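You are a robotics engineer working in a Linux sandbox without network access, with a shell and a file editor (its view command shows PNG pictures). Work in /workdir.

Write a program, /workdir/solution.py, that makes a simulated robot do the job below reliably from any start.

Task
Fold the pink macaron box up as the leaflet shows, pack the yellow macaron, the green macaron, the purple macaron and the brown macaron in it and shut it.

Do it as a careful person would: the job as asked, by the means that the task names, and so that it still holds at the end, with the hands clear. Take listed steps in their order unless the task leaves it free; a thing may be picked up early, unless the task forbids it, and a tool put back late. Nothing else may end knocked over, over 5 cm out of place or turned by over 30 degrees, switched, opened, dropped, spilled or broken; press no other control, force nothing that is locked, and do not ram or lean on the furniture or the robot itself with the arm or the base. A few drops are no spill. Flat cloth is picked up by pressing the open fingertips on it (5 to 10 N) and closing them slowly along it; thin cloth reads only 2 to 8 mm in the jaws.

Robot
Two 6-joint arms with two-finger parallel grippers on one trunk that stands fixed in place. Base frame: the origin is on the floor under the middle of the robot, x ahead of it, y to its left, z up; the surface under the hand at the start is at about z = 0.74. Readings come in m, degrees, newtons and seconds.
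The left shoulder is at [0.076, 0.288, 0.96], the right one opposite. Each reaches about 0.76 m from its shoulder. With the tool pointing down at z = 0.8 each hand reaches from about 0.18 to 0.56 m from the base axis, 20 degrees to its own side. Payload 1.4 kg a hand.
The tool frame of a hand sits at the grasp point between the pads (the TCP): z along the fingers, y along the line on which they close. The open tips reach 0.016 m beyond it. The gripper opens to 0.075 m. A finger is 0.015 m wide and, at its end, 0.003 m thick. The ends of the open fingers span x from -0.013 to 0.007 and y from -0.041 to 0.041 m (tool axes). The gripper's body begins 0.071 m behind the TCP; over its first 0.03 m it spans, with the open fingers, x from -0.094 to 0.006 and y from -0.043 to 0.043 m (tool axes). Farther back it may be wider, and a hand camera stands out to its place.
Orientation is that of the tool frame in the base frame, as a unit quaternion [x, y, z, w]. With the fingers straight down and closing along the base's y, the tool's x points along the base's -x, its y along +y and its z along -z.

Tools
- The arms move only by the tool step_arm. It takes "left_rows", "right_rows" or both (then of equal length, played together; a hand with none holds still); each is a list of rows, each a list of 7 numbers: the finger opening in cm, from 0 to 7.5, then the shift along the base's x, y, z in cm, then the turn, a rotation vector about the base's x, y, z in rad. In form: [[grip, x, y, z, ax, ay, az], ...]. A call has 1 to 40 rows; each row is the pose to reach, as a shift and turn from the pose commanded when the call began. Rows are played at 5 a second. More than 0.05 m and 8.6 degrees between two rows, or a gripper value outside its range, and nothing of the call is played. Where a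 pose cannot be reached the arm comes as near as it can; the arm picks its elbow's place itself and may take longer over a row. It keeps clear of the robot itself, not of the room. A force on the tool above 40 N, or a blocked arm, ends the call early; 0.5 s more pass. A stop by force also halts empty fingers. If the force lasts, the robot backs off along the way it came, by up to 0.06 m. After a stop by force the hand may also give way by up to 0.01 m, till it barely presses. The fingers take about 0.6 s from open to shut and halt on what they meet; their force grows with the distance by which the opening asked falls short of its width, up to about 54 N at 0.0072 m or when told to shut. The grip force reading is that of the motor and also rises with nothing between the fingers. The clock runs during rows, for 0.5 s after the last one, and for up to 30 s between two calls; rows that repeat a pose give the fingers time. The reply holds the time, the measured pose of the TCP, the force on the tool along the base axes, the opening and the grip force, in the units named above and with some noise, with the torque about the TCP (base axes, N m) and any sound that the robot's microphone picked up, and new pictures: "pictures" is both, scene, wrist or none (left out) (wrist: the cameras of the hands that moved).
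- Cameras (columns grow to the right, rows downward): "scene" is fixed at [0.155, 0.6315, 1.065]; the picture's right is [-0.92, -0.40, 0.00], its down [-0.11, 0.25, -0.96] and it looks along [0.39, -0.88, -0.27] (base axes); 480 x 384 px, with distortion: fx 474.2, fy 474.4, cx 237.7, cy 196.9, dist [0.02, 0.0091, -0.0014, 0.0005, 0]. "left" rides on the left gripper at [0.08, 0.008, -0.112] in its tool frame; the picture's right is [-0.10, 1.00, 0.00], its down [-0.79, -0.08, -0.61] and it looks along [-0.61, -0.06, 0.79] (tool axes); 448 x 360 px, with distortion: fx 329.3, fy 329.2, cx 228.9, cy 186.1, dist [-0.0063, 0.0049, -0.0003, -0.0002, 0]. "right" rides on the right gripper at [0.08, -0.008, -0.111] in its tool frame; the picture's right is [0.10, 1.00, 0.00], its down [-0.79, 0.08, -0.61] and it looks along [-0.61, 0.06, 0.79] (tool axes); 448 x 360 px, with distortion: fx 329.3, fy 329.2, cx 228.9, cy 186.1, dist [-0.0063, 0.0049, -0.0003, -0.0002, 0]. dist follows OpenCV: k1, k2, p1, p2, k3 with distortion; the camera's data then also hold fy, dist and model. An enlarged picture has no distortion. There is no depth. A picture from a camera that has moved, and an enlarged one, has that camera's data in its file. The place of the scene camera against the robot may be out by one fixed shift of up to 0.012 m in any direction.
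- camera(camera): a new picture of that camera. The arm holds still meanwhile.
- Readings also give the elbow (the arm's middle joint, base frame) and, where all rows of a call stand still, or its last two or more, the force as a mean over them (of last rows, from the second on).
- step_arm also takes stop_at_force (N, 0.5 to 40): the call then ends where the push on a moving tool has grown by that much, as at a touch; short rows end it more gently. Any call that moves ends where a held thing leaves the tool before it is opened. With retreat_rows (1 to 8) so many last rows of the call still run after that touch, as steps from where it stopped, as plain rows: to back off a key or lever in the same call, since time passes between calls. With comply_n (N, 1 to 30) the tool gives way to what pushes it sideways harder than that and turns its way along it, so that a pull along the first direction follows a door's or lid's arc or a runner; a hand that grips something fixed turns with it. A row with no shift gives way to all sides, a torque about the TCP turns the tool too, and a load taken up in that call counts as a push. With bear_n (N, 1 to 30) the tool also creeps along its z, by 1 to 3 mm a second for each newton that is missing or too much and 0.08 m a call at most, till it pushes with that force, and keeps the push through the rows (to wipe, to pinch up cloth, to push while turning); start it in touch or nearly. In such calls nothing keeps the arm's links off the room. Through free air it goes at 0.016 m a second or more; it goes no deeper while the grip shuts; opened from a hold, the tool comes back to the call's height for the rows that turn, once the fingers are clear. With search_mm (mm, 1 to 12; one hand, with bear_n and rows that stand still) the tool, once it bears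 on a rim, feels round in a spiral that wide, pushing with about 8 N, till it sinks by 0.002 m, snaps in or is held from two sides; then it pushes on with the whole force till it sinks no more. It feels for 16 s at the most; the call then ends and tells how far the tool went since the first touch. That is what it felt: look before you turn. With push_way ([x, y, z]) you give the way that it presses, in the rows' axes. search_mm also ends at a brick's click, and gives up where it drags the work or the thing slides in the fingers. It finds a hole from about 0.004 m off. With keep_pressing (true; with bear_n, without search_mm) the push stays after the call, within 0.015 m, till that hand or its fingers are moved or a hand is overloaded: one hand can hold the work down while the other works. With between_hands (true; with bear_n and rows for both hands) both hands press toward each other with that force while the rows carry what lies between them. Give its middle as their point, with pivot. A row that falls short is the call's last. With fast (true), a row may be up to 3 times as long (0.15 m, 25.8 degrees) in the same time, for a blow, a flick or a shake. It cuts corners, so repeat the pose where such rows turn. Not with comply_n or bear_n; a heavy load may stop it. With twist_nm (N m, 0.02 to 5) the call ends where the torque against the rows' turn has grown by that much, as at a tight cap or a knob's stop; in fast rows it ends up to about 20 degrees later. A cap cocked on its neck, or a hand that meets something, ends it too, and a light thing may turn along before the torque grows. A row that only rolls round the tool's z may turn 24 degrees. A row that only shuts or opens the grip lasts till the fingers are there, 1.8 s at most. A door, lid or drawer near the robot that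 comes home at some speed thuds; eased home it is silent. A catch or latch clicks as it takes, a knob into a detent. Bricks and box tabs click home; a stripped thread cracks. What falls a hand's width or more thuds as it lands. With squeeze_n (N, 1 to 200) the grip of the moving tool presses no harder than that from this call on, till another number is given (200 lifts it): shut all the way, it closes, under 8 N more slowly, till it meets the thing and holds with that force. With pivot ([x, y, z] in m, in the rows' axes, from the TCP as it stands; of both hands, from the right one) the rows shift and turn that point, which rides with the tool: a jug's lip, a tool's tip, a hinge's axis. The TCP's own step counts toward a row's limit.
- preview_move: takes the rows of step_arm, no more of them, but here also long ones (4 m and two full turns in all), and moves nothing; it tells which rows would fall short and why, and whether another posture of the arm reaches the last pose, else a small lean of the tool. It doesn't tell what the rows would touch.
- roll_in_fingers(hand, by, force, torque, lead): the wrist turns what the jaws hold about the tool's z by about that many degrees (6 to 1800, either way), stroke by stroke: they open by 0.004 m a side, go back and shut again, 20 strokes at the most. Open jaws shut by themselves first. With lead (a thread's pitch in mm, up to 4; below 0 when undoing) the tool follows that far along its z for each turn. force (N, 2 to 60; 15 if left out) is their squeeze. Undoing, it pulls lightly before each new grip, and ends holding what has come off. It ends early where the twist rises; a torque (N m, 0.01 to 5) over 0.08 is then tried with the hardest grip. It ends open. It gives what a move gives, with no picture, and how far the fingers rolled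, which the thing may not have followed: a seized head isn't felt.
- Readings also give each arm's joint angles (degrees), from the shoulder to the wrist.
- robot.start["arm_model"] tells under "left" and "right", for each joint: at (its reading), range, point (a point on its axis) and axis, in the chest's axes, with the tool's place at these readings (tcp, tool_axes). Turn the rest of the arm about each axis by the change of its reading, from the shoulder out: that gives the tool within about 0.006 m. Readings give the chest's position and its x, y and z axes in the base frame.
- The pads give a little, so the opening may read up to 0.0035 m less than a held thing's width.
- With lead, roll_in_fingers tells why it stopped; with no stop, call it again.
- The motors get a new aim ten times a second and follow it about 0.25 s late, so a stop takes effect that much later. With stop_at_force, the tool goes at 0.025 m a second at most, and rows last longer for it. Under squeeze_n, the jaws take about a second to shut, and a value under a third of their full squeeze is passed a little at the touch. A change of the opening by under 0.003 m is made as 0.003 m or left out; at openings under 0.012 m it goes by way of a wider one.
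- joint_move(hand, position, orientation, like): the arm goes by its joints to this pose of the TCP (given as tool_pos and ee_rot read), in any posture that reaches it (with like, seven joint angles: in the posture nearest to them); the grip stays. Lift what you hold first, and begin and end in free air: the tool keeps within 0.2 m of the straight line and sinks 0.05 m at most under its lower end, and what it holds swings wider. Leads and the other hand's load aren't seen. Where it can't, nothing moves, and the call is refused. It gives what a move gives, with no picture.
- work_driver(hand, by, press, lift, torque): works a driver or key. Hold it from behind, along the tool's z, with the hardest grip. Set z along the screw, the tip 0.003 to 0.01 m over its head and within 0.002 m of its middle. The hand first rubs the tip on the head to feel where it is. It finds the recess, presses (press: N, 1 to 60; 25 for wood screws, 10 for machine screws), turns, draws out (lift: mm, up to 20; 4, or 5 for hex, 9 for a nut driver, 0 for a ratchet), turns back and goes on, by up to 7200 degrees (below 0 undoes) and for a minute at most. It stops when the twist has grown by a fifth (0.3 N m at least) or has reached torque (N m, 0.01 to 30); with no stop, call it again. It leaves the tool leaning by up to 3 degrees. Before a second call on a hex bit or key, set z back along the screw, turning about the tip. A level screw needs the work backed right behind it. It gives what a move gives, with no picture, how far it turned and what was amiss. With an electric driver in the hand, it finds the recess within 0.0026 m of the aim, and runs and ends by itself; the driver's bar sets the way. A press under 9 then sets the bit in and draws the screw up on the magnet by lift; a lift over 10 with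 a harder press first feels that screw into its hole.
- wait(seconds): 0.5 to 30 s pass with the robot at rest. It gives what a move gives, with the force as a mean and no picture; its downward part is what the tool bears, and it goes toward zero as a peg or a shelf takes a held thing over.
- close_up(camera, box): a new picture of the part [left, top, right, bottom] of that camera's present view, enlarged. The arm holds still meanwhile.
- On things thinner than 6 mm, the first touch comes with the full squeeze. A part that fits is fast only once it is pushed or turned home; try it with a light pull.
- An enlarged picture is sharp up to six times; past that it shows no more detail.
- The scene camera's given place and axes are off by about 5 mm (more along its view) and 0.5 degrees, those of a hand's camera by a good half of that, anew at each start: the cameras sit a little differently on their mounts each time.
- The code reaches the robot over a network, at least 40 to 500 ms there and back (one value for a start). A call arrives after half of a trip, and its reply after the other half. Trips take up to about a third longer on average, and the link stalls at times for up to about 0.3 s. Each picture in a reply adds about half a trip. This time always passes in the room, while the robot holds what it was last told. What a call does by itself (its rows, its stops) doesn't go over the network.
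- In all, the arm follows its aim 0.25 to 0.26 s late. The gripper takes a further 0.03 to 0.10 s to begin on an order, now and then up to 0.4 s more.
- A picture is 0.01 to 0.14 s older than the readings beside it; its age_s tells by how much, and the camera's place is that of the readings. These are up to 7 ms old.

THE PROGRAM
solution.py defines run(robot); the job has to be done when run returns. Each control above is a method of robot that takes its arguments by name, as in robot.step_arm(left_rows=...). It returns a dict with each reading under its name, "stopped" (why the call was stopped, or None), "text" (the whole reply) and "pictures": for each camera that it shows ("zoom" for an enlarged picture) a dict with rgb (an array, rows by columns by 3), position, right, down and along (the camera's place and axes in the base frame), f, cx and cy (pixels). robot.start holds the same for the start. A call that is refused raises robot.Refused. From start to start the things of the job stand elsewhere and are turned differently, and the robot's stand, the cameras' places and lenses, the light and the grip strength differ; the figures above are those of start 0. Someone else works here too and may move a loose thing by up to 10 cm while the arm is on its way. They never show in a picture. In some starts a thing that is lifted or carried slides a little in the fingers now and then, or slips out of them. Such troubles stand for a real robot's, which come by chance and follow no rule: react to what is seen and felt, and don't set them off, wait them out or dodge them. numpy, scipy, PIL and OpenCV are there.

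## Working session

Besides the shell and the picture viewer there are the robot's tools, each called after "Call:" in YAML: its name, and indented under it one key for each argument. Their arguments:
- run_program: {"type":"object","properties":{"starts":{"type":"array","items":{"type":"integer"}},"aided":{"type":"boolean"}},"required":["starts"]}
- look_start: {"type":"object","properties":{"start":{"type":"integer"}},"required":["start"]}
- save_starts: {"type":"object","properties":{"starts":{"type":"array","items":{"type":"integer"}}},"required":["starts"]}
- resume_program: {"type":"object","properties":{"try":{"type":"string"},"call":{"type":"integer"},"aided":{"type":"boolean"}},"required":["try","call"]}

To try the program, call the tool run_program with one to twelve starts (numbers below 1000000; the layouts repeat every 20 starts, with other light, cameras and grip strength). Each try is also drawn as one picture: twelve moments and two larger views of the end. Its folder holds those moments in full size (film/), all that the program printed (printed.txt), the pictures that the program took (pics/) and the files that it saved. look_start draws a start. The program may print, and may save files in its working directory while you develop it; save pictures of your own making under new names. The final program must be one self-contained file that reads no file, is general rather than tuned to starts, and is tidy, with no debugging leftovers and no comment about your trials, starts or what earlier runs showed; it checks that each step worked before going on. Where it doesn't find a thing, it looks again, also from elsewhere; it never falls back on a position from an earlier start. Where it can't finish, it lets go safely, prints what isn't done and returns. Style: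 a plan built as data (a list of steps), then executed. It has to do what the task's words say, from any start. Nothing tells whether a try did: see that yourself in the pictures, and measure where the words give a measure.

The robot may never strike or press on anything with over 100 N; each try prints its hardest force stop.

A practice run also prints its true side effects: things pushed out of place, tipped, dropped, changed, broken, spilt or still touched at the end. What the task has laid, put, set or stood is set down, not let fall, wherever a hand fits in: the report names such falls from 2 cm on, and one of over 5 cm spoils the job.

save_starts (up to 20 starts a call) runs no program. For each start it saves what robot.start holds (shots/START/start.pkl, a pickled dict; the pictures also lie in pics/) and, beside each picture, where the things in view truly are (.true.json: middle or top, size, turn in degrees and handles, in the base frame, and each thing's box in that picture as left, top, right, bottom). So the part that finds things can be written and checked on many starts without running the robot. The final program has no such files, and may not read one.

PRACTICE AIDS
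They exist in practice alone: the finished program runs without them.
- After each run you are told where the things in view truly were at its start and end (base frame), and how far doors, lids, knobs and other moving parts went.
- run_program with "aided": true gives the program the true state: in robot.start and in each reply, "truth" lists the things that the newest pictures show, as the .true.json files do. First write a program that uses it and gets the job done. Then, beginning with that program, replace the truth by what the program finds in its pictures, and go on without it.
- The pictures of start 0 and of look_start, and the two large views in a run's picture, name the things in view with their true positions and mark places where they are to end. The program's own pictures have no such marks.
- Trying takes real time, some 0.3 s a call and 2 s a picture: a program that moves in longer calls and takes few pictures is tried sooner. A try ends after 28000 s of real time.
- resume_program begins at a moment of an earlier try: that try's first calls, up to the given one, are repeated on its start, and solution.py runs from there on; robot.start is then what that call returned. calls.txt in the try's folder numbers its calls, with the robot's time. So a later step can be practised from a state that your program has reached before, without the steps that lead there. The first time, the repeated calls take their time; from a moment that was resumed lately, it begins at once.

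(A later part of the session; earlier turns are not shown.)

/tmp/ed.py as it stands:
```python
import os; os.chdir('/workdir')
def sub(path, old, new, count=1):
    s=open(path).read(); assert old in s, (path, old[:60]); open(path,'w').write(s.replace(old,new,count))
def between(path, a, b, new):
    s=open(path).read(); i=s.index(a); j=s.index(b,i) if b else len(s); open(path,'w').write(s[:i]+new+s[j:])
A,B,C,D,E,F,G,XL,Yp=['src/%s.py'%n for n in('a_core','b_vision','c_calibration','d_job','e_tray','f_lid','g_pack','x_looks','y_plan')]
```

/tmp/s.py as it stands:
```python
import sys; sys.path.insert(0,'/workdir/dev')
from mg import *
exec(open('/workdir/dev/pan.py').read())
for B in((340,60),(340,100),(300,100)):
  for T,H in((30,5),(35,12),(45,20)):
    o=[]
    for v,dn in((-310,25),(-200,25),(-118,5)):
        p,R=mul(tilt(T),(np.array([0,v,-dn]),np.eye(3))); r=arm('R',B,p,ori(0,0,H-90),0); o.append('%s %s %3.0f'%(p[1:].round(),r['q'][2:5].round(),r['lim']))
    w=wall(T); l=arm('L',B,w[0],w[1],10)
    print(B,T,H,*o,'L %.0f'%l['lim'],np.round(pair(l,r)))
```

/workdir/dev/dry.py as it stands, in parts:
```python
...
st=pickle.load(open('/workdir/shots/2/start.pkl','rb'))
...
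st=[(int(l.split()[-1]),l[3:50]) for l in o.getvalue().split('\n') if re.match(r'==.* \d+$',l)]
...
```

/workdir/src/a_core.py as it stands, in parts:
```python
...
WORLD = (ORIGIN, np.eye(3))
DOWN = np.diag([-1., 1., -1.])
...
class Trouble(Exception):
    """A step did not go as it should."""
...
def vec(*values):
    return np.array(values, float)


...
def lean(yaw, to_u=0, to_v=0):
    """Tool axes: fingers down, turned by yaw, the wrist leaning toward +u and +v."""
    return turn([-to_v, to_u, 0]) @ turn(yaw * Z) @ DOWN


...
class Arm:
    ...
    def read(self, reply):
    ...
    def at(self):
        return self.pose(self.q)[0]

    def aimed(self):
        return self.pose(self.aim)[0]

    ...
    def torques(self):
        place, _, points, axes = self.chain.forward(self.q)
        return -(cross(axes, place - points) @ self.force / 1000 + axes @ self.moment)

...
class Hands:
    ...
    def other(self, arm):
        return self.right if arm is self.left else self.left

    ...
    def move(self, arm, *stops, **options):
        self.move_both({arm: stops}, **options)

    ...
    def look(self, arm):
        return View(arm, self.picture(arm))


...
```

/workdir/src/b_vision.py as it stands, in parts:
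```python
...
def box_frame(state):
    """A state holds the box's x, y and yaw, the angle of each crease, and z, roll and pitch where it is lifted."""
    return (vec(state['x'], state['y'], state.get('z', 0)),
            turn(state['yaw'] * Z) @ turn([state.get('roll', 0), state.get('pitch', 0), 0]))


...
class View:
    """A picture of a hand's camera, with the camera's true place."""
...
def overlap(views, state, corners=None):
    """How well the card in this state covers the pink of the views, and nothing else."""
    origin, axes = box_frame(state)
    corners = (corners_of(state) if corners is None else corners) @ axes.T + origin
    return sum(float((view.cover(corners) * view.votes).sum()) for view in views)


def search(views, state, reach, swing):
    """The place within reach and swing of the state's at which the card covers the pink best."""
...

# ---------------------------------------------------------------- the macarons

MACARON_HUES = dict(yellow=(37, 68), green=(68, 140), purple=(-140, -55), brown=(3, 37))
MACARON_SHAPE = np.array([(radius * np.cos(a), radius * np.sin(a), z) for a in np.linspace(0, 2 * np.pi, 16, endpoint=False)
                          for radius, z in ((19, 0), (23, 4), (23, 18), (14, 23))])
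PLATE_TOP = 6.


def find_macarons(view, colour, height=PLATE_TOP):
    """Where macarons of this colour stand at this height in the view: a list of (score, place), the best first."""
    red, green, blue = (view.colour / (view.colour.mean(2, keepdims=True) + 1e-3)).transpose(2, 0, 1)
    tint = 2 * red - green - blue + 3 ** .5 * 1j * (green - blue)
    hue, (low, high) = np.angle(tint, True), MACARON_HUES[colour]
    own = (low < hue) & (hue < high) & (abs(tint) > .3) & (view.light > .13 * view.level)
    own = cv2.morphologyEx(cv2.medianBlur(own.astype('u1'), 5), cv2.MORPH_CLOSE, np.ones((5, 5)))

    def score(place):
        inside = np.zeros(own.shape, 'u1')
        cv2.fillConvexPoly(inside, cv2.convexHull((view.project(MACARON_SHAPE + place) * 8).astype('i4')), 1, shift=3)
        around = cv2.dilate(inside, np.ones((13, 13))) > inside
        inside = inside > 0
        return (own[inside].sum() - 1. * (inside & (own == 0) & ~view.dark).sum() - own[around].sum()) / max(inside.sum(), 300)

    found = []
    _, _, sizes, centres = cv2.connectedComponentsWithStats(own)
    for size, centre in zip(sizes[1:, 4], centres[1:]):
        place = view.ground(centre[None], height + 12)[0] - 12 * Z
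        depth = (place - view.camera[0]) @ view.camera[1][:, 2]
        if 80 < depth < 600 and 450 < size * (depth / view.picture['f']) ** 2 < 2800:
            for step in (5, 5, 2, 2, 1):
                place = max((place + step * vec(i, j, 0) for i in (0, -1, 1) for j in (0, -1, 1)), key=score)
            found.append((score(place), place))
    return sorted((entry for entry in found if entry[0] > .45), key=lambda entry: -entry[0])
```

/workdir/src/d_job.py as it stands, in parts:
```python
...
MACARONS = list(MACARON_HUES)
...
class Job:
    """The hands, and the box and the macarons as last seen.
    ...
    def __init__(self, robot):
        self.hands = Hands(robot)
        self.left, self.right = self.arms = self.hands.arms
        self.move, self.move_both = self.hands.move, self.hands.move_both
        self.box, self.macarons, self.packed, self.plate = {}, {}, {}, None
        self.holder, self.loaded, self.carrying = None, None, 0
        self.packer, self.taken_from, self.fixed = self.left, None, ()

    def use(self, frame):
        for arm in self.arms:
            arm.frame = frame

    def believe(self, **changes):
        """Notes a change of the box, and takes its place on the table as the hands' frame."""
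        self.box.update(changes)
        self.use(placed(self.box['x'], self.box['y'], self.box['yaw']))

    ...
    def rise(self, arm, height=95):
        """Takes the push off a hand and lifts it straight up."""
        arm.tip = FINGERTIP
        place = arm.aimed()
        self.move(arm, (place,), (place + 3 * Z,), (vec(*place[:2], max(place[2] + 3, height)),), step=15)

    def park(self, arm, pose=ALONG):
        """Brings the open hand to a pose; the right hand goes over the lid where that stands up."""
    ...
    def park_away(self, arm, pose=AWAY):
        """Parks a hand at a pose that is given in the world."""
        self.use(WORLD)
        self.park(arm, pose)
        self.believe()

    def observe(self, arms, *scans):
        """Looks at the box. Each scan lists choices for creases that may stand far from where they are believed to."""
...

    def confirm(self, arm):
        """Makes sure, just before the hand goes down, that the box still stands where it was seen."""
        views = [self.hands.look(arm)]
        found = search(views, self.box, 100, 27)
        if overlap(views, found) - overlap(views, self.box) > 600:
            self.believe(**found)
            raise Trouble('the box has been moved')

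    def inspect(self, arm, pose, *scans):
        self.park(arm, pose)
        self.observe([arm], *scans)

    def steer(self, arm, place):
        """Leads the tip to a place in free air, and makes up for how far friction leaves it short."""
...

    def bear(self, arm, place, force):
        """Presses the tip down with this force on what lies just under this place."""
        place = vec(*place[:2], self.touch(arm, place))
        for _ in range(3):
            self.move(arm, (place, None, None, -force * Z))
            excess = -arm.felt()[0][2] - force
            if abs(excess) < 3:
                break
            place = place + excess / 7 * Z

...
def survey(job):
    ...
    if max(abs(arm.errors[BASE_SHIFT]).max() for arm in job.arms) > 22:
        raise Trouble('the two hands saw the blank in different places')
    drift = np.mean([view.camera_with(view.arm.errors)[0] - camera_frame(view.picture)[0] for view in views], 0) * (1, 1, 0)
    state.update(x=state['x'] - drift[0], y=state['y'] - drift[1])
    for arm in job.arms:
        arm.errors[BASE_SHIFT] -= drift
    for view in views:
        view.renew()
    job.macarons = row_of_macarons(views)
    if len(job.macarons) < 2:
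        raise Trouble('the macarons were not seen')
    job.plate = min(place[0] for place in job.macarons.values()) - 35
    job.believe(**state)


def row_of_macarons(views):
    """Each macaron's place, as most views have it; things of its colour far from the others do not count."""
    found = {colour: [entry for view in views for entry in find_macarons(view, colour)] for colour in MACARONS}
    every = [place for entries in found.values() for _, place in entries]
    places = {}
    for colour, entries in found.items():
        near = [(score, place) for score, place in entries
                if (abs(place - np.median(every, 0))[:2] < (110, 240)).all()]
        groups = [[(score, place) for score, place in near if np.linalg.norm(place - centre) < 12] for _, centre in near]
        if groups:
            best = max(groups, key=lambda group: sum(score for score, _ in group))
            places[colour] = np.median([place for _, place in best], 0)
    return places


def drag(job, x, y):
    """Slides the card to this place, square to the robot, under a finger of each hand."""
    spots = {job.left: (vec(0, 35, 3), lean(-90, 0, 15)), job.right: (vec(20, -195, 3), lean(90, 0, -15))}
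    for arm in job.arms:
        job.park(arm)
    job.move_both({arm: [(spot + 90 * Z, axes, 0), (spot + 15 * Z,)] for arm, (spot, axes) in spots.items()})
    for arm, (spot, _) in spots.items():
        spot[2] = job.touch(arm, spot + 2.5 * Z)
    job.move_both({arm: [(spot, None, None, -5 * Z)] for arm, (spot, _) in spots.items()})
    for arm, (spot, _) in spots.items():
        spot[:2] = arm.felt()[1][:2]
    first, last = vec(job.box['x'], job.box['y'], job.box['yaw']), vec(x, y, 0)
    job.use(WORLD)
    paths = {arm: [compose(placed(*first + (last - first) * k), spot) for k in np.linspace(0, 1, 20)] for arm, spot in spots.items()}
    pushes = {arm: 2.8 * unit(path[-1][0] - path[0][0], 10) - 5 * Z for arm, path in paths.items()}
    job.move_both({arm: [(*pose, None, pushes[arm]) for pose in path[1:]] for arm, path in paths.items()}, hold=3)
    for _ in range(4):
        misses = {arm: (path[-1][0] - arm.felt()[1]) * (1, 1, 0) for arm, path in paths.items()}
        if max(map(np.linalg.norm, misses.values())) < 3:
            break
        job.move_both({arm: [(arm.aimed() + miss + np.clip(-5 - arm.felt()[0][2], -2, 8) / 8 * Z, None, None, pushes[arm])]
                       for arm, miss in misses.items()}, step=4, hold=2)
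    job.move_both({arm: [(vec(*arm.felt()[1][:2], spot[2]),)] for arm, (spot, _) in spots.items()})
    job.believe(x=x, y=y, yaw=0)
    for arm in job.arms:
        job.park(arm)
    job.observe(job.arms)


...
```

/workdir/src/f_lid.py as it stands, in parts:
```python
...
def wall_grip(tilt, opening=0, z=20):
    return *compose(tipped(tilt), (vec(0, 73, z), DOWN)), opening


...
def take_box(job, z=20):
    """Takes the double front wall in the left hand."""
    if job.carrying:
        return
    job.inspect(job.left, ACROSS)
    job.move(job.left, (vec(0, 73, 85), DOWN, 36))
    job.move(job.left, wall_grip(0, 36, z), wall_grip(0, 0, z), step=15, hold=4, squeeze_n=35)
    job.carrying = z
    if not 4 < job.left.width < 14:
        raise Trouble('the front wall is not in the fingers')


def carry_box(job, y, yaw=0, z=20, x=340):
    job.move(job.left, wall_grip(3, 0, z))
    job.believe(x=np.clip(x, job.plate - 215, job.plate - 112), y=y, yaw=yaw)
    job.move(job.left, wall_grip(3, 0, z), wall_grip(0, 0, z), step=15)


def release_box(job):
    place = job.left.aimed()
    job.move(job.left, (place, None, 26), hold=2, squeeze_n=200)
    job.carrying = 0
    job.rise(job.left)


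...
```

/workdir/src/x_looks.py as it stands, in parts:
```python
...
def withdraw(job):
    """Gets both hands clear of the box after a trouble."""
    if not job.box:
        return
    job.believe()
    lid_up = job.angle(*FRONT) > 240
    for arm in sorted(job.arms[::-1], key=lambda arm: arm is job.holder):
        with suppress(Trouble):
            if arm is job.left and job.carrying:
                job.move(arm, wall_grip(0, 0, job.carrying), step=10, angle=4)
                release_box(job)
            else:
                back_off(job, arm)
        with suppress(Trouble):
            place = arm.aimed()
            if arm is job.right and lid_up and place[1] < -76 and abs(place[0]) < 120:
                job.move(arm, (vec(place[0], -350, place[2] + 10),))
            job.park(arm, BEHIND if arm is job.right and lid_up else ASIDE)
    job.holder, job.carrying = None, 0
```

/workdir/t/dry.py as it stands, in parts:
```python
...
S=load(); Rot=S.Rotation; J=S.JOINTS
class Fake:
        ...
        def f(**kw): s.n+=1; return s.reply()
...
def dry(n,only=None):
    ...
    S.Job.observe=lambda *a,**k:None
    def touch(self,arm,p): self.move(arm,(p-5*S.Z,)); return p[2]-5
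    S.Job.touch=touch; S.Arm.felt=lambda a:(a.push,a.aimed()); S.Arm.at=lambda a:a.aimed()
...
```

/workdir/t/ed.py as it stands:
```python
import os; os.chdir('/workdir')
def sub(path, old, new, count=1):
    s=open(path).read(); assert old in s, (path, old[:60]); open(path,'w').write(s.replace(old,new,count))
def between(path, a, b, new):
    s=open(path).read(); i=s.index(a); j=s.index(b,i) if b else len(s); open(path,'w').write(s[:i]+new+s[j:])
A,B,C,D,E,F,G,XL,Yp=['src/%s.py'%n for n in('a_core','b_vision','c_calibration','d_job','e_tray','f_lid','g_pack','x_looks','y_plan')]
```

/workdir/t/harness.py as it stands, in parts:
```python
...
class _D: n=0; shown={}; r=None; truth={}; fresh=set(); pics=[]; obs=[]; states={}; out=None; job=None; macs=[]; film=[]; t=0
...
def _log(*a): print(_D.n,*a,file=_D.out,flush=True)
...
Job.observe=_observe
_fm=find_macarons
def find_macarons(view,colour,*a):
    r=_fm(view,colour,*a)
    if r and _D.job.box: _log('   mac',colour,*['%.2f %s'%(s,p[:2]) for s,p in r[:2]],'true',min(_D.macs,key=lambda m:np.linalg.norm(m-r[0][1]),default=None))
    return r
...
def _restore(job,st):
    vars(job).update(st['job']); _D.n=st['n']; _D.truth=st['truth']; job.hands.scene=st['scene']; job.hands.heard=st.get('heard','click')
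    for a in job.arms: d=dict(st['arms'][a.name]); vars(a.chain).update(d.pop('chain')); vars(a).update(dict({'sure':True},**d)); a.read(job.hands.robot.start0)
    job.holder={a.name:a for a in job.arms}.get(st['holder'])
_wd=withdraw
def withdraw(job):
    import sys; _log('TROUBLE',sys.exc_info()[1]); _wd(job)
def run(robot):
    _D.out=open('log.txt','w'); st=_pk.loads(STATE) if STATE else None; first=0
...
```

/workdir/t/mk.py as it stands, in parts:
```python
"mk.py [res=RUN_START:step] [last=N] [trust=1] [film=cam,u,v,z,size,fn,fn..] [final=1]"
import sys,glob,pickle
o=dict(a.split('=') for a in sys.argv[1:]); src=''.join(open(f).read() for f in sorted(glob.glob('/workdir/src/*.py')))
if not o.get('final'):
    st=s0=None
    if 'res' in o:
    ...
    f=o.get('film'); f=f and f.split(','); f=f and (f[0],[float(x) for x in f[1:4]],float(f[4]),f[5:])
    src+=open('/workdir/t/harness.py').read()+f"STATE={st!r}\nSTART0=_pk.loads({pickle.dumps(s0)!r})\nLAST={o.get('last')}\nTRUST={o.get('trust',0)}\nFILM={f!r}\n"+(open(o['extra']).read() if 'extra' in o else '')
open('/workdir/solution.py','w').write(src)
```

```bash
cd /workdir; python3 - <<'E'
exec(open('/workdir/t/ed.py').read())
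between(D,"    def confirm(","    def inspect(",'''    def finds_moved(self, arm):
        """Looks, just before a hand goes down, whether the box has left the place where it was seen."""
        views = [self.hands.look(arm)]
        found = search(views, self.box, 100, 27)
        moved = overlap(views, found) - overlap(views, self.box) > 600
        if moved:
            self.believe(**found)
        return moved

''')
between(D,"    def touch(","    def bear(",'''    def touch(self, arm, place, steps=12):
        """Lowers the tip from this place till it bears on something; gives that height."""
        self.move(arm, (place + 2 * Z,), step=6)
        self.move(arm, (place,), step=1)
        for _ in range(steps):
            place = place - 1.2 * Z
            self.move(arm, (place,), step=1, hold=2)
            if arm.torques()[1] > 1.6:
                return arm.at()[2]
        raise Trouble('nothing was felt under the finger')

''')
between(D,"def row_of_macarons(","def drag(",'''def place_macarons(views, middle=None, short=110):
    """Each macaron's place, as most views have it; things of its colour far from the middle of their row do not count."""
    found = {colour: [entry for view in views for entry in find_macarons(view, colour)] for colour in MACARONS}
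    every = [place for entries in found.values() for _, place in entries]
    places = {}
    for colour, entries in found.items():
        offsets = [place - (np.median(every, 0) if middle is None else middle) for _, place in entries]
        near = [entry for entry, (x, y, _) in zip(entries, offsets) if -short < x < 110 and abs(y) < 240]
        groups = [[(score, place) for score, place in near if np.linalg.norm(place - centre) < 12] for _, centre in near]
        if groups:
            best = max(groups, key=lambda group: sum(score for score, _ in group))
            places[colour] = np.median([place for _, place in best], 0)
    return places


''')
sub(D,"    job.macarons = row_of_macarons(views)\n","    job.macarons = place_macarons(views)\n")
sub(D,"    job.plate = min(place[0] for place in job.macarons.values()) - 35\n","    job.row = np.median(list(job.macarons.values()), 0)\n    job.plate = job.row[0] - 35\n")
sub(D,"self.box, self.macarons, self.packed, self.plate = {}, {}, {}, None","self.box, self.macarons, self.packed, self.row, self.plate = {}, {}, {}, None, None")
sub(F,"""    job.move(job.left, (vec(0, 73, 85), DOWN, 36))
""","""    job.move(job.left, (vec(0, 73, 85), DOWN, 36))
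    if job.finds_moved(job.left):
        raise Trouble('the box has been moved')
""")
open(G,'w').write('''

# ---------------------------------------------------------------- the macarons

SLOTS = [vec(u, v, 3) for us, vs in (((27, -27), (-30, 26)), ((40, -38, 0), (-30, 26, -2))) for u in us for v in vs]
PEEK = (-15, 40, 145, 0, 10, 8)


def in_box(job, place):
    origin, axes = box_frame(job.box)
    return (place - origin) @ axes


def look_inside(job):
    """Notes which macarons lie in the box, and where."""
    job.park_away(job.hands.other(job.packer))
    job.park(job.packer, PEEK)
    view, = job.observe([job.packer])
    job.packed = {}
    for colour in MACARONS:
        for _, place in find_macarons(view, colour, 3):
            if abs(in_box(job, place)[:2]).max() < 58:
                job.packed.setdefault(colour, in_box(job, place))


def seek_macaron(job, colour):
    """Looks for a macaron from both sides, on the plate and before it."""
    views = []
    for arm in job.arms:
        job.park_away(job.hands.other(arm))
        for x, yaw in ((job.plate - 130, -15), (job.plate - 130, 20), (300, 0)):
            job.park_away(arm, (x, 150, 220, yaw, -10, 20))
            views.append(job.hands.look(arm))
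    place = place_macarons(views, job.row, 330).get(colour)
    if place is None:
        raise Trouble(f'the {colour} macaron was not seen')
    job.macarons[colour] = place


def make_way(job, place):
    """Brings the box to where both hands reach into it, and its lid is not in the way to this place."""
    u, v, _ = in_box(job, place)
    least = -50 if u > 135 else 130
    if job.carrying or v < least - 25 or abs(job.box['x'] - packing_x(job)) > 25 or abs(job.box['yaw']) > 10:
        job.park_away(job.right)
        take_box(job)
        carry_box(job, np.clip(min(place[1] - least, *(other[1] + 50 for other in job.macarons.values())), -150, 60))
        release_box(job)


def hover_over(job, arm, colour, axes):
    """Brings the open fingers just over a macaron, looking again on the way; gives its place."""
    place = job.macarons.pop(colour)
    job.move(arm, (vec(*place[:2], 110) - 40 * X, axes, 70), step=40)
    for height in (70, 36, 36, 36):
        job.move(arm, (place - height * axes[:, 2] + 6.5 * Z,), hold=2)
        found = [seen for _, seen in find_macarons(job.hands.look(arm), colour) if np.linalg.norm(seen - place) < 130]
        if not found:
            break
        moved, place = np.linalg.norm(found[0] - place), found[0]
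        if height == 36 and moved < 5:
            return place
        if moved > 40:
            job.macarons[colour] = place
            break
        if moved > 15:
            job.rise(arm, 70)
    raise Trouble(f'the {colour} macaron is not where it was')


def leaning_for(arm, place):
    """The hand leans back the more, the farther it reaches."""
    return np.interp(np.linalg.norm((place - arm.chain.points[0])[:2]), [460, 600], [19, 36])


def check_load(job):
    if not 38 < job.loaded.width < 52:
        job.loaded = None
        raise Trouble('the macaron is not in the fingers')


def pick_macaron(job, colour):
    """Takes a macaron gently by its rim, and lifts it just over the box's walls."""
    arm = job.packer
    job.use(WORLD)
    place = hover_over(job, arm, colour, lean(0, -leaning_for(arm, job.macarons[colour])))
    job.steer(arm, place + 30 * Z)
    job.steer(arm, place + 6.5 * Z)
    job.move(arm, (None, None, 0), hold=8, squeeze_n=3)
    job.loaded, job.taken_from = arm, place
    check_load(job)
    job.move(arm, (vec(*place[:2], 62),), step=12, hold=0)
    job.believe()


def set_down(job, place):
    """Lowers the macaron till it stands on this place, and lifts the open hand off it."""
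    arm = job.loaded
    check_load(job)
    job.steer(arm, place + 40 * Z)
    check_load(job)
    job.steer(arm, place + 21 * Z)
    with suppress(Trouble):
        job.touch(arm, arm.aimed() - 4 * Z, 8)
    job.move(arm, (None, None, 54), hold=3)
    job.loaded = None
    job.move(arm, (vec(*arm.aimed()[:2], 60),), step=10)
    job.move(arm, (None, None, 75), squeeze_n=200)


def put_back(job):
    """Returns a macaron that is still in the hand to where it was taken from."""
    if job.loaded:
        job.use(WORLD)
        job.move(job.loaded, (vec(*job.taken_from[:2], 62), lean(0, -leaning_for(job.loaded, job.taken_from))), step=20)
        set_down(job, job.taken_from)
        job.believe()


def pack_macaron(job, colour):
    """Brings a macaron to a free place in the box."""
    put_back(job)
    if colour not in job.macarons:
        seek_macaron(job, colour)
    make_way(job, job.macarons[colour])
    arm = job.packer = job.left if job.macarons[colour][1] + job.box['y'] > -20 else job.right
    look_inside(job)
    if colour in job.packed:
        return
    slot = max(SLOTS, key=lambda slot: min([47] + [np.linalg.norm(slot - other) for other in job.packed.values()]))
    pick_macaron(job, colour)
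    job.move(arm, (vec(*slot[:2], 62), lean(0, -max(leaning_for(arm, job.taken_from) - 14, 16))), step=20)
    if job.finds_moved(arm):
        put_back(job)
    else:
        set_down(job, slot)
''')
sub(F,"""def carry_box(job, y, yaw=0, z=20, x=340):
    job.move(job.left, wall_grip(3, 0, z))
    job.believe(x=np.clip(x, job.plate - 215, job.plate - 112), y=y, yaw=yaw)
""","""def working_x(job, wanted=340):
    """The box's x nearest to the wanted one that keeps it on the table and off the plate."""
    return np.clip(wanted, job.plate - 215, job.plate - 112)


def carry_box(job, y, yaw=0, z=20, x=340):
    job.move(job.left, wall_grip(3, 0, z))
    job.believe(x=working_x(job, x), y=y, yaw=yaw)
""")
sub(G,"packing_x","working_x")
sub(Yp,"""        withdraw(job)
        return False
""","""        withdraw(job)
        return False
""")
sub(XL,"""    job.holder, job.carrying = None, 0
""","""    job.holder, job.carrying = None, 0
    with suppress(Trouble):
        job.observe(job.arms)
""")
s=open('t/harness.py').read()
if '_fmv' not in s:
    s=s.replace("_fm=find_macarons\n","""_fmv=Job.finds_moved
def _finds(self,arm):
    b=dict(self.box); r=_fmv(self,arm); v=[View(arm,_D.pics[-1])]; f=search(v,b,100,27)
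    _log('MOVED?',r,'gain %.0f of %.0f'%(overlap(v,f)-overlap(v,b),overlap(v,b)),'d %.0f %.0f %.0f'%(f['x']-b['x'],f['y']-b['y'],f['yaw']-b['yaw'])); return r
Job.finds_moved=_finds
_fm=find_macarons
""")
    open('t/harness.py','w').write(s)
E
cat t/dry.py | head -70; cat t/lg
```

```text
"dry.py layout.. : kinematic margins per step"
from base import *
from scipy.spatial import cKDTree
S=load(); Rot=S.Rotation; J=S.JOINTS
class Fake:
    class Refused(Exception): pass
    def __init__(s,n):
        s.start=start(n); s.ch={h:S.Chain(s.start['arm_model'][h],np.array(s.start['chest position'])) for h in('left','right')}; s.q={h:c.rest.copy() for h,c in s.ch.items()}; s.g={h:75 for h in s.ch}; s.bad={}; s.n=0
    def reply(s):
        r=dict(text='',stopped=None)
        for h,c in s.ch.items():
            t,R=c.forward(s.q[h])[:2]; r.update({h+'_tool_pos':t/1000,h+'_ee_rot':Rot.from_matrix(R).as_quat(),h+'_force':[0,0,0],h+'_moment':[0,0,0],h+'_joint angles':np.insert(np.degrees(s.q[h]),2,0),h+'_grip_width':s.g[h]/1000,h+'_grasp_force':0})
        return r
    def check(s,miss):
        C={};Lk={};o={'reach':5.5-miss}
        def put(k,v): o[k]=min(o.get(k,999),v)
        for a in s.job.arms:
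            h=a.name; q=s.q[h]; t,R,P,A=s.ch[h].forward(q); X,nf=hand(s.g[h],a.side); W=X@R.T+t
            put('plat'+h[0],np.hypot(np.maximum(W[:,0]-146,0),np.maximum(W[:,2]-844,0)).min()-20)
            l=[P[2],P[3],t+R@[-42.5,0,-167],t+R@[-42.5,0,-131]]; Lk[h]=np.vstack([x+(y-x)*np.linspace(0,1,12)[:,None] for x,y in zip(l,l[1:])])
            t,R=a.tool(a.aim if 0 else q); C[h]=W=X@R.T+t; put('low'+h[0],W[nf:,2].min()-15)
            m=np.minimum(np.degrees(q)-LIM[:,0],LIM[:,1]-np.degrees(q)); put('J%d'%(m.argmin()+1)+h[0],m.min()-5); put('elbow'+h[0],160-np.degrees(q[2]))
            put('leaf'+h[0],(s.job.plate+75+.3*W[:,2]-W[:,0])[W[:,2]<230].min(initial=99)-3)
        o['hands']=cKDTree(C['left']).query(C['right'])[0].min()-8; o['links']=np.linalg.norm(Lk['left'][:,None]-Lk['right'],axis=2).min()-142
        f=sys._getframe()
        while f.f_code.co_name not in('move_both',): f=f.f_back
        while f.f_code.co_name in('move','move_both','track','touch'): f=f.f_back
        if f.f_code.co_name in('park','rise','hover_over','steer','pick_macaron','set_down','carry_box') or f.f_code.co_name=='raise_back' and 0:
            key=tuple(s.job.box.items())
            if key!=s.__dict__.get('key'):
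                fr=S.panel_frames(s.job.box,S.box_frame(s.job.box)); s.key=key; s.tree=cKDTree(np.vstack([boxpts(p.corners.min(0),p.corners.max(0),7)@fr[n][1].T+fr[n][0] for n,p in S.PANELS.items() if n!='floor']))
            for h,W in C.items():
                W=W[W[:,2]>60]; o['card'+h[0]]=s.tree.query(W)[0].min()-8 if not(h=='left' and (s.job.carrying or f.f_code.co_name=='rise') or s.job.holder and s.job.holder.name==h) else 99
        for k,v in o.items():
            if v<min(5,s.bad.get(k,(99,))[0]): s.bad[k]=(int(np.floor(v)),f.f_code.co_name+':%d'%(f.f_lineno-f.f_code.co_firstlineno))
    def step_arm(s,**kw):
        s.n+=1; T0={h:c.forward(s.q[h])[:2] for h,c in s.ch.items()}; n=max(len(kw.get(h+'_rows',[])) for h in s.ch); last=None
        for i in range(n):
            miss=0
            for h,c in s.ch.items():
                if h+'_rows' in kw:
                    r=np.array(kw[h+'_rows'][i]); p=T0[h][0]+r[1:4]*10; s.q[h]=c.solve(p,S.exp_turn(r[4:])@T0[h][1],s.q[h]); s.g[h]=r[0]*10
            qq=np.r_[s.q['left'],s.q['right']]
            if last is None or i==n-1 or abs(qq-last).max()>.05: s.check(0); last=qq
        return s.reply()
    def __getattr__(s,k):
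        def f(**kw): s.n+=1; return s.reply()
        return f
def dry(n,only=None):
    f=Fake(n); job=f.job=S.Job(f); x,y,yaw,mx,my=LAY[n]; job.plate=mx-35
    ys=sorted(t['centre'][1]*1000 for g in glob.glob(f'/workdir/shots/{n}/pics/*.true.json') for t in json.load(open(g))['things'] if t['name']=='macaron')
    job.macarons={c:S.vec(mx,ys[-1]-80*i,6) for i,c in enumerate(S.MACARONS)}
    S.Job.observe=lambda *a,**k:None
    def touch(self,arm,p): self.move(arm,(p-5*S.Z,)); return p[2]-5
    S.Job.touch=touch; S.Arm.felt=lambda a:(a.push,a.aimed()); S.Arm.at=lambda a:a.aimed()
    if os.path.exists('/workdir/t/dry_extra.py'): exec(open('/workdir/t/dry_extra.py').read(),dict(S=S,np=np,job=job))
    for a in job.arms: f.q[a.name]=q=a.solve(*S.mirrored(a,S.HOME),a.q); a.q=q; a.settle(q)
    job.believe(x=x,y=y,yaw=yaw); out=[]
    for i,st in list(enumerate(S.build_plan()))[1:]:
        if only and i>=only[1]: break
        f.bad={}
        if only and i<only[0]:
            if i==only[0]-1: job.believe(x=min(355,job.plate-122),y=20,yaw=0,back=36*(i>12),lid=10*(i>12),**(dict(far=90,near=90,front=90,ridge=90,inner=90,**{f'{s} {e} ear':90 for s in('far','near') for e in('front','back')}) if i>11 else {}),**({'flap':67,'far wing':97,'near wing':97} if i>17 else {}))
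            continue
        try: st.act(job); st.look(job)
        except S.Trouble as e: out.append(f'{i} TROUBLE {e}')
        if f.bad: out.append(f'| {i} {getattr(st.act,"func",st.act).__name__} '+' '.join(f'{k}={v[0]}@{v[1]}' for k,v in f.bad.items()))
    print('LAYOUT',n,LAY[n][:4],'calls',f.n,*out,sep=' ')
only=[tuple(map(int,a.split('-'))) for a in sys.argv[1:] if '-' in a]
for n in sys.argv[1:]:
#!/bin/bash
# lg RUN [grep -v pattern]
cut -c1-190 /workdir/runs/$1*/log.txt | grep -v " rise \| park \|try 1\|${2:-zzzz}" | sed 's/\[ */[/g; s/  */ /g; s/\. / /g; s/\.\]/]/g; s/ ff \[0 0 0\]//'  File "<stdin>", line 189
    """The box's x nearest to the wanted one that keeps it on the table and off the plate."""
              ^
SyntaxError: unterminated string literal (detected at line 189)
```

```bash
cd /workdir; cat > src/g_pack.py <<'EOF'


# ---------------------------------------------------------------- the macarons

SLOTS = [vec(u, v, 3) for us, vs in (((27, -27), (-30, 26)), ((40, -38, 0), (-30, 26, -2))) for u in us for v in vs]
PEEK = (-15, 40, 145, 0, 10, 8)


def in_box(job, place):
    origin, axes = box_frame(job.box)
    return (place - origin) @ axes


def look_inside(job):
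    """Notes which macarons lie in the box, and where."""
    job.park_away(job.hands.other(job.packer))
    job.park(job.packer, PEEK)
    view, = job.observe([job.packer])
    job.packed = {}
    for colour in MACARONS:
        for _, place in find_macarons(view, colour, 3):
            if abs(in_box(job, place)[:2]).max() < 58:
                job.packed.setdefault(colour, in_box(job, place))


def seek_macaron(job, colour):
    """Looks for a macaron from both sides, on the plate and before it."""
    views = []
    for arm in job.arms:
        job.park_away(job.hands.other(arm))
        for x, yaw in ((job.plate - 130, -15), (job.plate - 130, 20), (300, 0)):
            job.park_away(arm, (x, 150, 220, yaw, -10, 20))
            views.append(job.hands.look(arm))
    place = place_macarons(views, job.row, 330).get(colour)
    if place is None:
        raise Trouble(f'the {colour} macaron was not seen')
    job.macarons[colour] = place


def make_way(job, place):
    """Brings the box to where both hands reach into it, and its lid is not in the way to this place."""
    u, v, _ = in_box(job, place)
    least = -50 if u > 135 else 130
    if job.carrying or v < least - 25 or abs(job.box['x'] - working_x(job)) > 25 or abs(job.box['yaw']) > 10:
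        job.park_away(job.right)
        take_box(job)
        carry_box(job, np.clip(min(place[1] - least, *(other[1] + 50 for other in job.macarons.values())), -150, 60))
        release_box(job)


def hover_over(job, arm, colour, axes):
    """Brings the open fingers just over a macaron, looking again on the way; gives its place."""
    place = job.macarons.pop(colour)
    job.move(arm, (vec(*place[:2], 110) - 40 * X, axes, 70), step=40)
    for height in (70, 36, 36, 36):
        job.move(arm, (place - height * axes[:, 2] + 6.5 * Z,), hold=2)
        found = [seen for _, seen in find_macarons(job.hands.look(arm), colour) if np.linalg.norm(seen - place) < 130]
        if not found:
            break
        moved, place = np.linalg.norm(found[0] - place), found[0]
        if height == 36 and moved < 5:
            return place
        if moved > 40:
            job.macarons[colour] = place
            break
        if moved > 15:
            job.rise(arm, 70)
    raise Trouble(f'the {colour} macaron is not where it was')


def leaning_for(arm, place):
    """The hand leans back the more, the farther it reaches."""
    return np.interp(np.linalg.norm((place - arm.chain.points[0])[:2]), [460, 600], [19, 36])


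def check_load(job):
    if not 38 < job.loaded.width < 52:
        job.loaded = None
        raise Trouble('the macaron is not in the fingers')


def pick_macaron(job, colour):
    """Takes a macaron gently by its rim, and lifts it just over the box's walls."""
    arm = job.packer
    job.use(WORLD)
    place = hover_over(job, arm, colour, lean(0, -leaning_for(arm, job.macarons[colour])))
    job.steer(arm, place + 30 * Z)
    job.steer(arm, place + 6.5 * Z)
    job.move(arm, (None, None, 0), hold=8, squeeze_n=3)
    job.loaded, job.taken_from = arm, place
    check_load(job)
    job.move(arm, (vec(*place[:2], 62),), step=12, hold=0)
    job.believe()


def set_down(job, place):
    """Lowers the macaron till it stands on this place, and lifts the open hand off it."""
    arm = job.loaded
    check_load(job)
    job.steer(arm, place + 40 * Z)
    check_load(job)
    job.steer(arm, place + 21 * Z)
    with suppress(Trouble):
        job.touch(arm, arm.aimed() - 4 * Z, 8)
    job.move(arm, (None, None, 54), hold=3)
    job.loaded = None
    job.move(arm, (vec(*arm.aimed()[:2], 60),), step=10)
    job.move(arm, (None, None, 75), squeeze_n=200)


def put_back(job):
    """Returns a macaron that is still in the hand to where it was taken from."""
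    if job.loaded:
        job.use(WORLD)
        job.move(job.loaded, (vec(*job.taken_from[:2], 62), lean(0, -leaning_for(job.loaded, job.taken_from))), step=20)
        set_down(job, job.taken_from)
        job.believe()


def pack_macaron(job, colour):
    """Brings a macaron to a free place in the box."""
    put_back(job)
    if colour not in job.macarons:
        seek_macaron(job, colour)
    make_way(job, job.macarons[colour])
    arm = job.packer = job.left if job.macarons[colour][1] + job.box['y'] > -20 else job.right
    look_inside(job)
    if colour in job.packed:
        return
    slot = max(SLOTS, key=lambda slot: min([47] + [np.linalg.norm(slot - other) for other in job.packed.values()]))
    pick_macaron(job, colour)
    job.move(arm, (vec(*slot[:2], 62), lean(0, -max(leaning_for(arm, job.taken_from) - 14, 16))), step=20)
    if job.finds_moved(arm):
        put_back(job)
    else:
        set_down(job, slot)
EOF
cat > /tmp/e1.py <<'EOF'
exec(open('/workdir/t/ed.py').read())
between(D,"    def confirm(","    def inspect(",'''    def finds_moved(self, arm):
        """Looks, just before a hand goes down, whether the box has left the place where it was seen."""
        views = [self.hands.look(arm)]
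        found = search(views, self.box, 100, 27)
        moved = overlap(views, found) - overlap(views, self.box) > 600
        if moved:
            self.believe(**found)
        return moved

''')
between(D,"    def touch(","    def bear(",'''    def touch(self, arm, place, steps=12):
        """Lowers the tip from this place till it bears on something; gives that height."""
        self.move(arm, (place + 2 * Z,), step=6)
        self.move(arm, (place,), step=1)
        for _ in range(steps):
            place = place - 1.2 * Z
            self.move(arm, (place,), step=1, hold=2)
            if arm.torques()[1] > 1.6:
                return arm.at()[2]
        raise Trouble('nothing was felt under the finger')

''')
between(D,"def row_of_macarons(","def drag(",'''def place_macarons(views, middle=None, short=110):
    """Each macaron's place, as most views have it; things of its colour far from the middle of their row do not count."""
    found = {colour: [entry for view in views for entry in find_macarons(view, colour)] for colour in MACARONS}
    every = [place for entries in found.values() for _, place in entries]
    places = {}
    for colour, entries in found.items():
        offsets = [place - (np.median(every, 0) if middle is None else middle) for _, place in entries]
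        near = [entry for entry, (x, y, _) in zip(entries, offsets) if -short < x < 110 and abs(y) < 240]
        groups = [[(score, place) for score, place in near if np.linalg.norm(place - centre) < 12] for _, centre in near]
        if groups:
            best = max(groups, key=lambda group: sum(score for score, _ in group))
            places[colour] = np.median([place for _, place in best], 0)
    return places


''')
sub(D,"    job.macarons = row_of_macarons(views)\n","    job.macarons = place_macarons(views)\n")
sub(D,"    job.plate = min(place[0] for place in job.macarons.values()) - 35\n","    job.row = np.median(list(job.macarons.values()), 0)\n    job.plate = job.row[0] - 35\n")
sub(D,"self.box, self.macarons, self.packed, self.plate = {}, {}, {}, None","self.box, self.macarons, self.packed, self.row, self.plate = {}, {}, {}, None, None")
sub(F,'''    job.move(job.left, (vec(0, 73, 85), DOWN, 36))
''','''    job.move(job.left, (vec(0, 73, 85), DOWN, 36))
    if job.finds_moved(job.left):
        raise Trouble('the box has been moved')
''')
sub(F,'''def carry_box(job, y, yaw=0, z=20, x=340):
    job.move(job.left, wall_grip(3, 0, z))
    job.believe(x=np.clip(x, job.plate - 215, job.plate - 112), y=y, yaw=yaw)
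''','''def working_x(job, wanted=340):
    """The x nearest to the wanted one that keeps the box on the table and off the plate."""
    return np.clip(wanted, job.plate - 215, job.plate - 112)


def carry_box(job, y, yaw=0, z=20, x=340):
    job.move(job.left, wall_grip(3, 0, z))
    job.believe(x=working_x(job, x), y=y, yaw=yaw)
''')
sub(XL,'''    job.holder, job.carrying = None, 0
''','''    job.holder, job.carrying = None, 0
    with suppress(Trouble):
        job.observe(job.arms)
''')
s=open('t/harness.py').read()
if '_fmv' not in s:
    s=s.replace("_fm=find_macarons\n",'''_fmv=Job.finds_moved
def _finds(self,arm):
    b=dict(self.box); r=_fmv(self,arm); v=[View(arm,_D.pics[-1])]; f=search(v,b,100,27)
    _log('MOVED?',r,'gain %.0f of %.0f'%(overlap(v,f)-overlap(v,b),overlap(v,b)),'d %.0f %.0f %.0f'%(f['x']-b['x'],f['y']-b['y'],f['yaw']-b['yaw'])); return r
Job.finds_moved=_finds
_fm=find_macarons
''')
    s=s.replace("    job.holder={a.name:a for a in job.arms}.get(st['holder'])\n","    job.holder={a.name:a for a in job.arms}.get(st['holder'])\n    if job.row is None and job.macarons: job.row=np.median(list(job.macarons.values()),0)\n")
    open('t/harness.py','w').write(s)
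sub('t/dry.py',"S.Job.observe=lambda *a,**k:None","S.Job.observe=lambda *a,**k:[None]; S.Job.finds_moved=lambda *a:False")
sub('t/dry.py',"def touch(self,arm,p):","def touch(self,arm,p,n=0):")
EOF
python3 /tmp/e1.py; cd t; python3 mk.py res=085_start42:21; python3 -c "import ast;ast.parse(open('/workdir/solution.py').read())"; cat dry_extra.py
```

```text
resume 085_start42 call 500
S.Job.observe=lambda self,arms,*k:[None]
def fm(view,colour,h=6):
    return ([(1,job.macarons[colour])] if colour in job.macarons else []) if h==6 else [(1,S.compose(S.box_frame(job.box),(S.SLOTS[S.MACARONS.index(colour)],np.eye(3)))[0])]*(colour not in job.macarons)
S.find_macarons=fm; S.Hands.look=lambda *a:None
_r=getattr(S.Arm,'read0',S.Arm.read); S.Arm.read0=_r
def rd(a,r):
    _r(a,r)
    import sys; f=sys._getframe()
    while f:
        if f.f_code.co_name in('pick_macaron','take_box') and a.width<1: a.width=46 if f.f_code.co_name[0]=='p' else 9
        f=f.f_back
S.Arm.read=rd
_p=getattr(S,'pry0',S.pry); S.pry0=_p
def pry(job,arm,c,*a):
    _p(job,arm,c,*a); job.believe(**{{1:'far',-1:'near',0:'ridge'}[int(c.outward[0])]:10})
S.pry=pry
```

Call:
resume_program:
  try: "085_start42"
  call: 500
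  aided: true

```text
start 42: the program ran to its end; ended at 1312 s after 247 calls; force stops 1, the hardest at 40 N; side effects: none; picture: runs/086_start42/film.png
truly, at the start (base frame, m): pink macaron box middle [0.332, -0.008, 0.741], turned -173.0 degrees; macaron middle [0.535, 0.101, 0.757], turned 91.0 degrees; pink macaron box inside top [0.332, -0.009, 0.743], turned -173.0 degrees; macaron middle [0.537, 0.021, 0.757], turned 131.0 degrees; macaron middle [0.538, -0.059, 0.757], turned 171.0 degrees; macaron middle [0.54, -0.139, 0.757], turned -149.0 degrees; pink macaron box back wall middle [0.343, -0.108, 0.741], turned to -0.0 degrees (shut 90.0, open 0.0); pink macaron box inner wall middle [0.314, 0.146, 0.741], turned to 0.0 degrees (shut 90.0, open 0.0); pink macaron box right back ear middle [0.249, -0.118, 0.741], turned to 0.0 degrees (shut 90.0, open 0.0); pink macaron box wall top middle [0.317, 0.12, 0.741], turned to -0.0 degrees (shut 90.0, open 0.0); pink macaron box left front ear middle [0.415, 0.105, 0.741], turned to -0.0 degrees (shut 90.0, open 0.0); pink macaron box front wall middle [0.32, 0.092, 0.741], turned to -0.0 degrees (shut 90.0, open 0.0); pink macaron box right side middle [0.237, -0.019, 0.741], turned to -0.0 degrees (shut 90.0, open 0.0); pink macaron box lid middle [0.355, -0.203, 0.741], turned to 0.0 degrees (shut 90.0, open 0.0); pink macaron box right lid wing middle [0.27, -0.216, 0.741], turned to 0.0 degrees (shut 90.0, open 0.0); pink macaron box left back ear middle [0.438, -0.096, 0.741], turned to 0.0 degrees (shut 90.0, open 0.0)
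truly, at the end (base frame, m): pink macaron box middle [0.335, 0.065, 0.741], turned -180.0 degrees; pink macaron box wall top middle [0.335, 0.138, 0.79], turned to 89.3 degrees (shut 90.0, open 0.0); pink macaron box front wall middle [0.335, 0.142, 0.766], turned to 89.4 degrees (shut 90.0, open 0.0); pink macaron box right front ear middle [0.293, 0.138, 0.766], turned to 89.6 degrees (shut 90.0, open 0.0); pink macaron box inner wall middle [0.335, 0.135, 0.766], turned to 89.9 degrees (shut 90.0, open 0.0); pink macaron box lid flap middle [0.335, 0.13, 0.768], turned to 86.3 degrees (shut 90.0, open 0.0); pink macaron box lid middle [0.335, 0.058, 0.788], turned to 93.4 degrees (shut 90.0, open 0.0); pink macaron box right lid wing middle [0.27, 0.06, 0.77], turned to 94.2 degrees (shut 90.0, open 0.0); pink macaron box right side middle [0.264, 0.065, 0.766], turned to 89.8 degrees (shut 90.0, open 0.0); pink macaron box left lid wing middle [0.403, 0.061, 0.77], turned to 88.0 degrees (shut 90.0, open 0.0); pink macaron box left side middle [0.407, 0.065, 0.766], turned to 89.8 degrees (shut 90.0, open 0.0); pink macaron box back wall middle [0.335, -0.013, 0.766], turned to 87.4 degrees (shut 90.0, open 0.0); pink macaron box right back ear middle [0.291, -0.009, 0.766], turned to 89.4 degrees (shut 90.0, open 0.0); beaded ring middle [0.33, 0.345, 0.745], turned -90.0 degrees; ribbed ring middle [0.425, 0.345, 0.747], turned -90.0 degrees; roller handle middle [0.52, 0.345, 0.767], turned -90.0 degrees
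truly, parts that move: pink macaron box back wall turns from 90 (shut) to 0 (open) degrees: -0 at the start, -1.3 to 90.6 on the way, 87.4 at the end; pink macaron box inner wall turns from 90 (shut) to 0 (open) degrees: 0 at the start, -4.7 to 111.1 on the way, 89.9 at the end; pink macaron box right back ear turns from 90 (shut) to 0 (open) degrees: 0 at the start, -78.2 to 166.5 on the way, 89.4 at the end; pink macaron box wall top turns from 90 (shut) to 0 (open) degrees: -0 at the start, -0 to 110.1 on the way, 89.3 at the end; pink macaron box left front ear turns from 90 (shut) to 0 (open) degrees: -0 at the start, -77.4 to 164.5 on the way, 89.6 at the end; pink macaron box front wall turns from 90 (shut) to 0 (open) degrees: -0 at the start, -0.1 to 90.5 on the way, 89.4 at the end; pink macaron box right side turns from 90 (shut) to 0 (open) degrees: -0 at the start, -0 to 161 on the way, 89.8 at the end; pink macaron box lid turns from 90 (shut) to 0 (open) degrees: 0 at the start, -2.4 to 95.2 on the way, 93.4 at the end
shut the lid: the move was stopped: stopped in row 5 (left hand): the force on the tool passed its limit at 40 N (the readings are from after the stop); the commanded pose is now the measured one
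25x3 | x=335 y=65 bac~30 inn=90 nbe~88 rid=89 ffe=90 fro=89 nea=90 lid=93 nw=94 fbe~89 nfe=90 fla=86 far~90 fw=88
```

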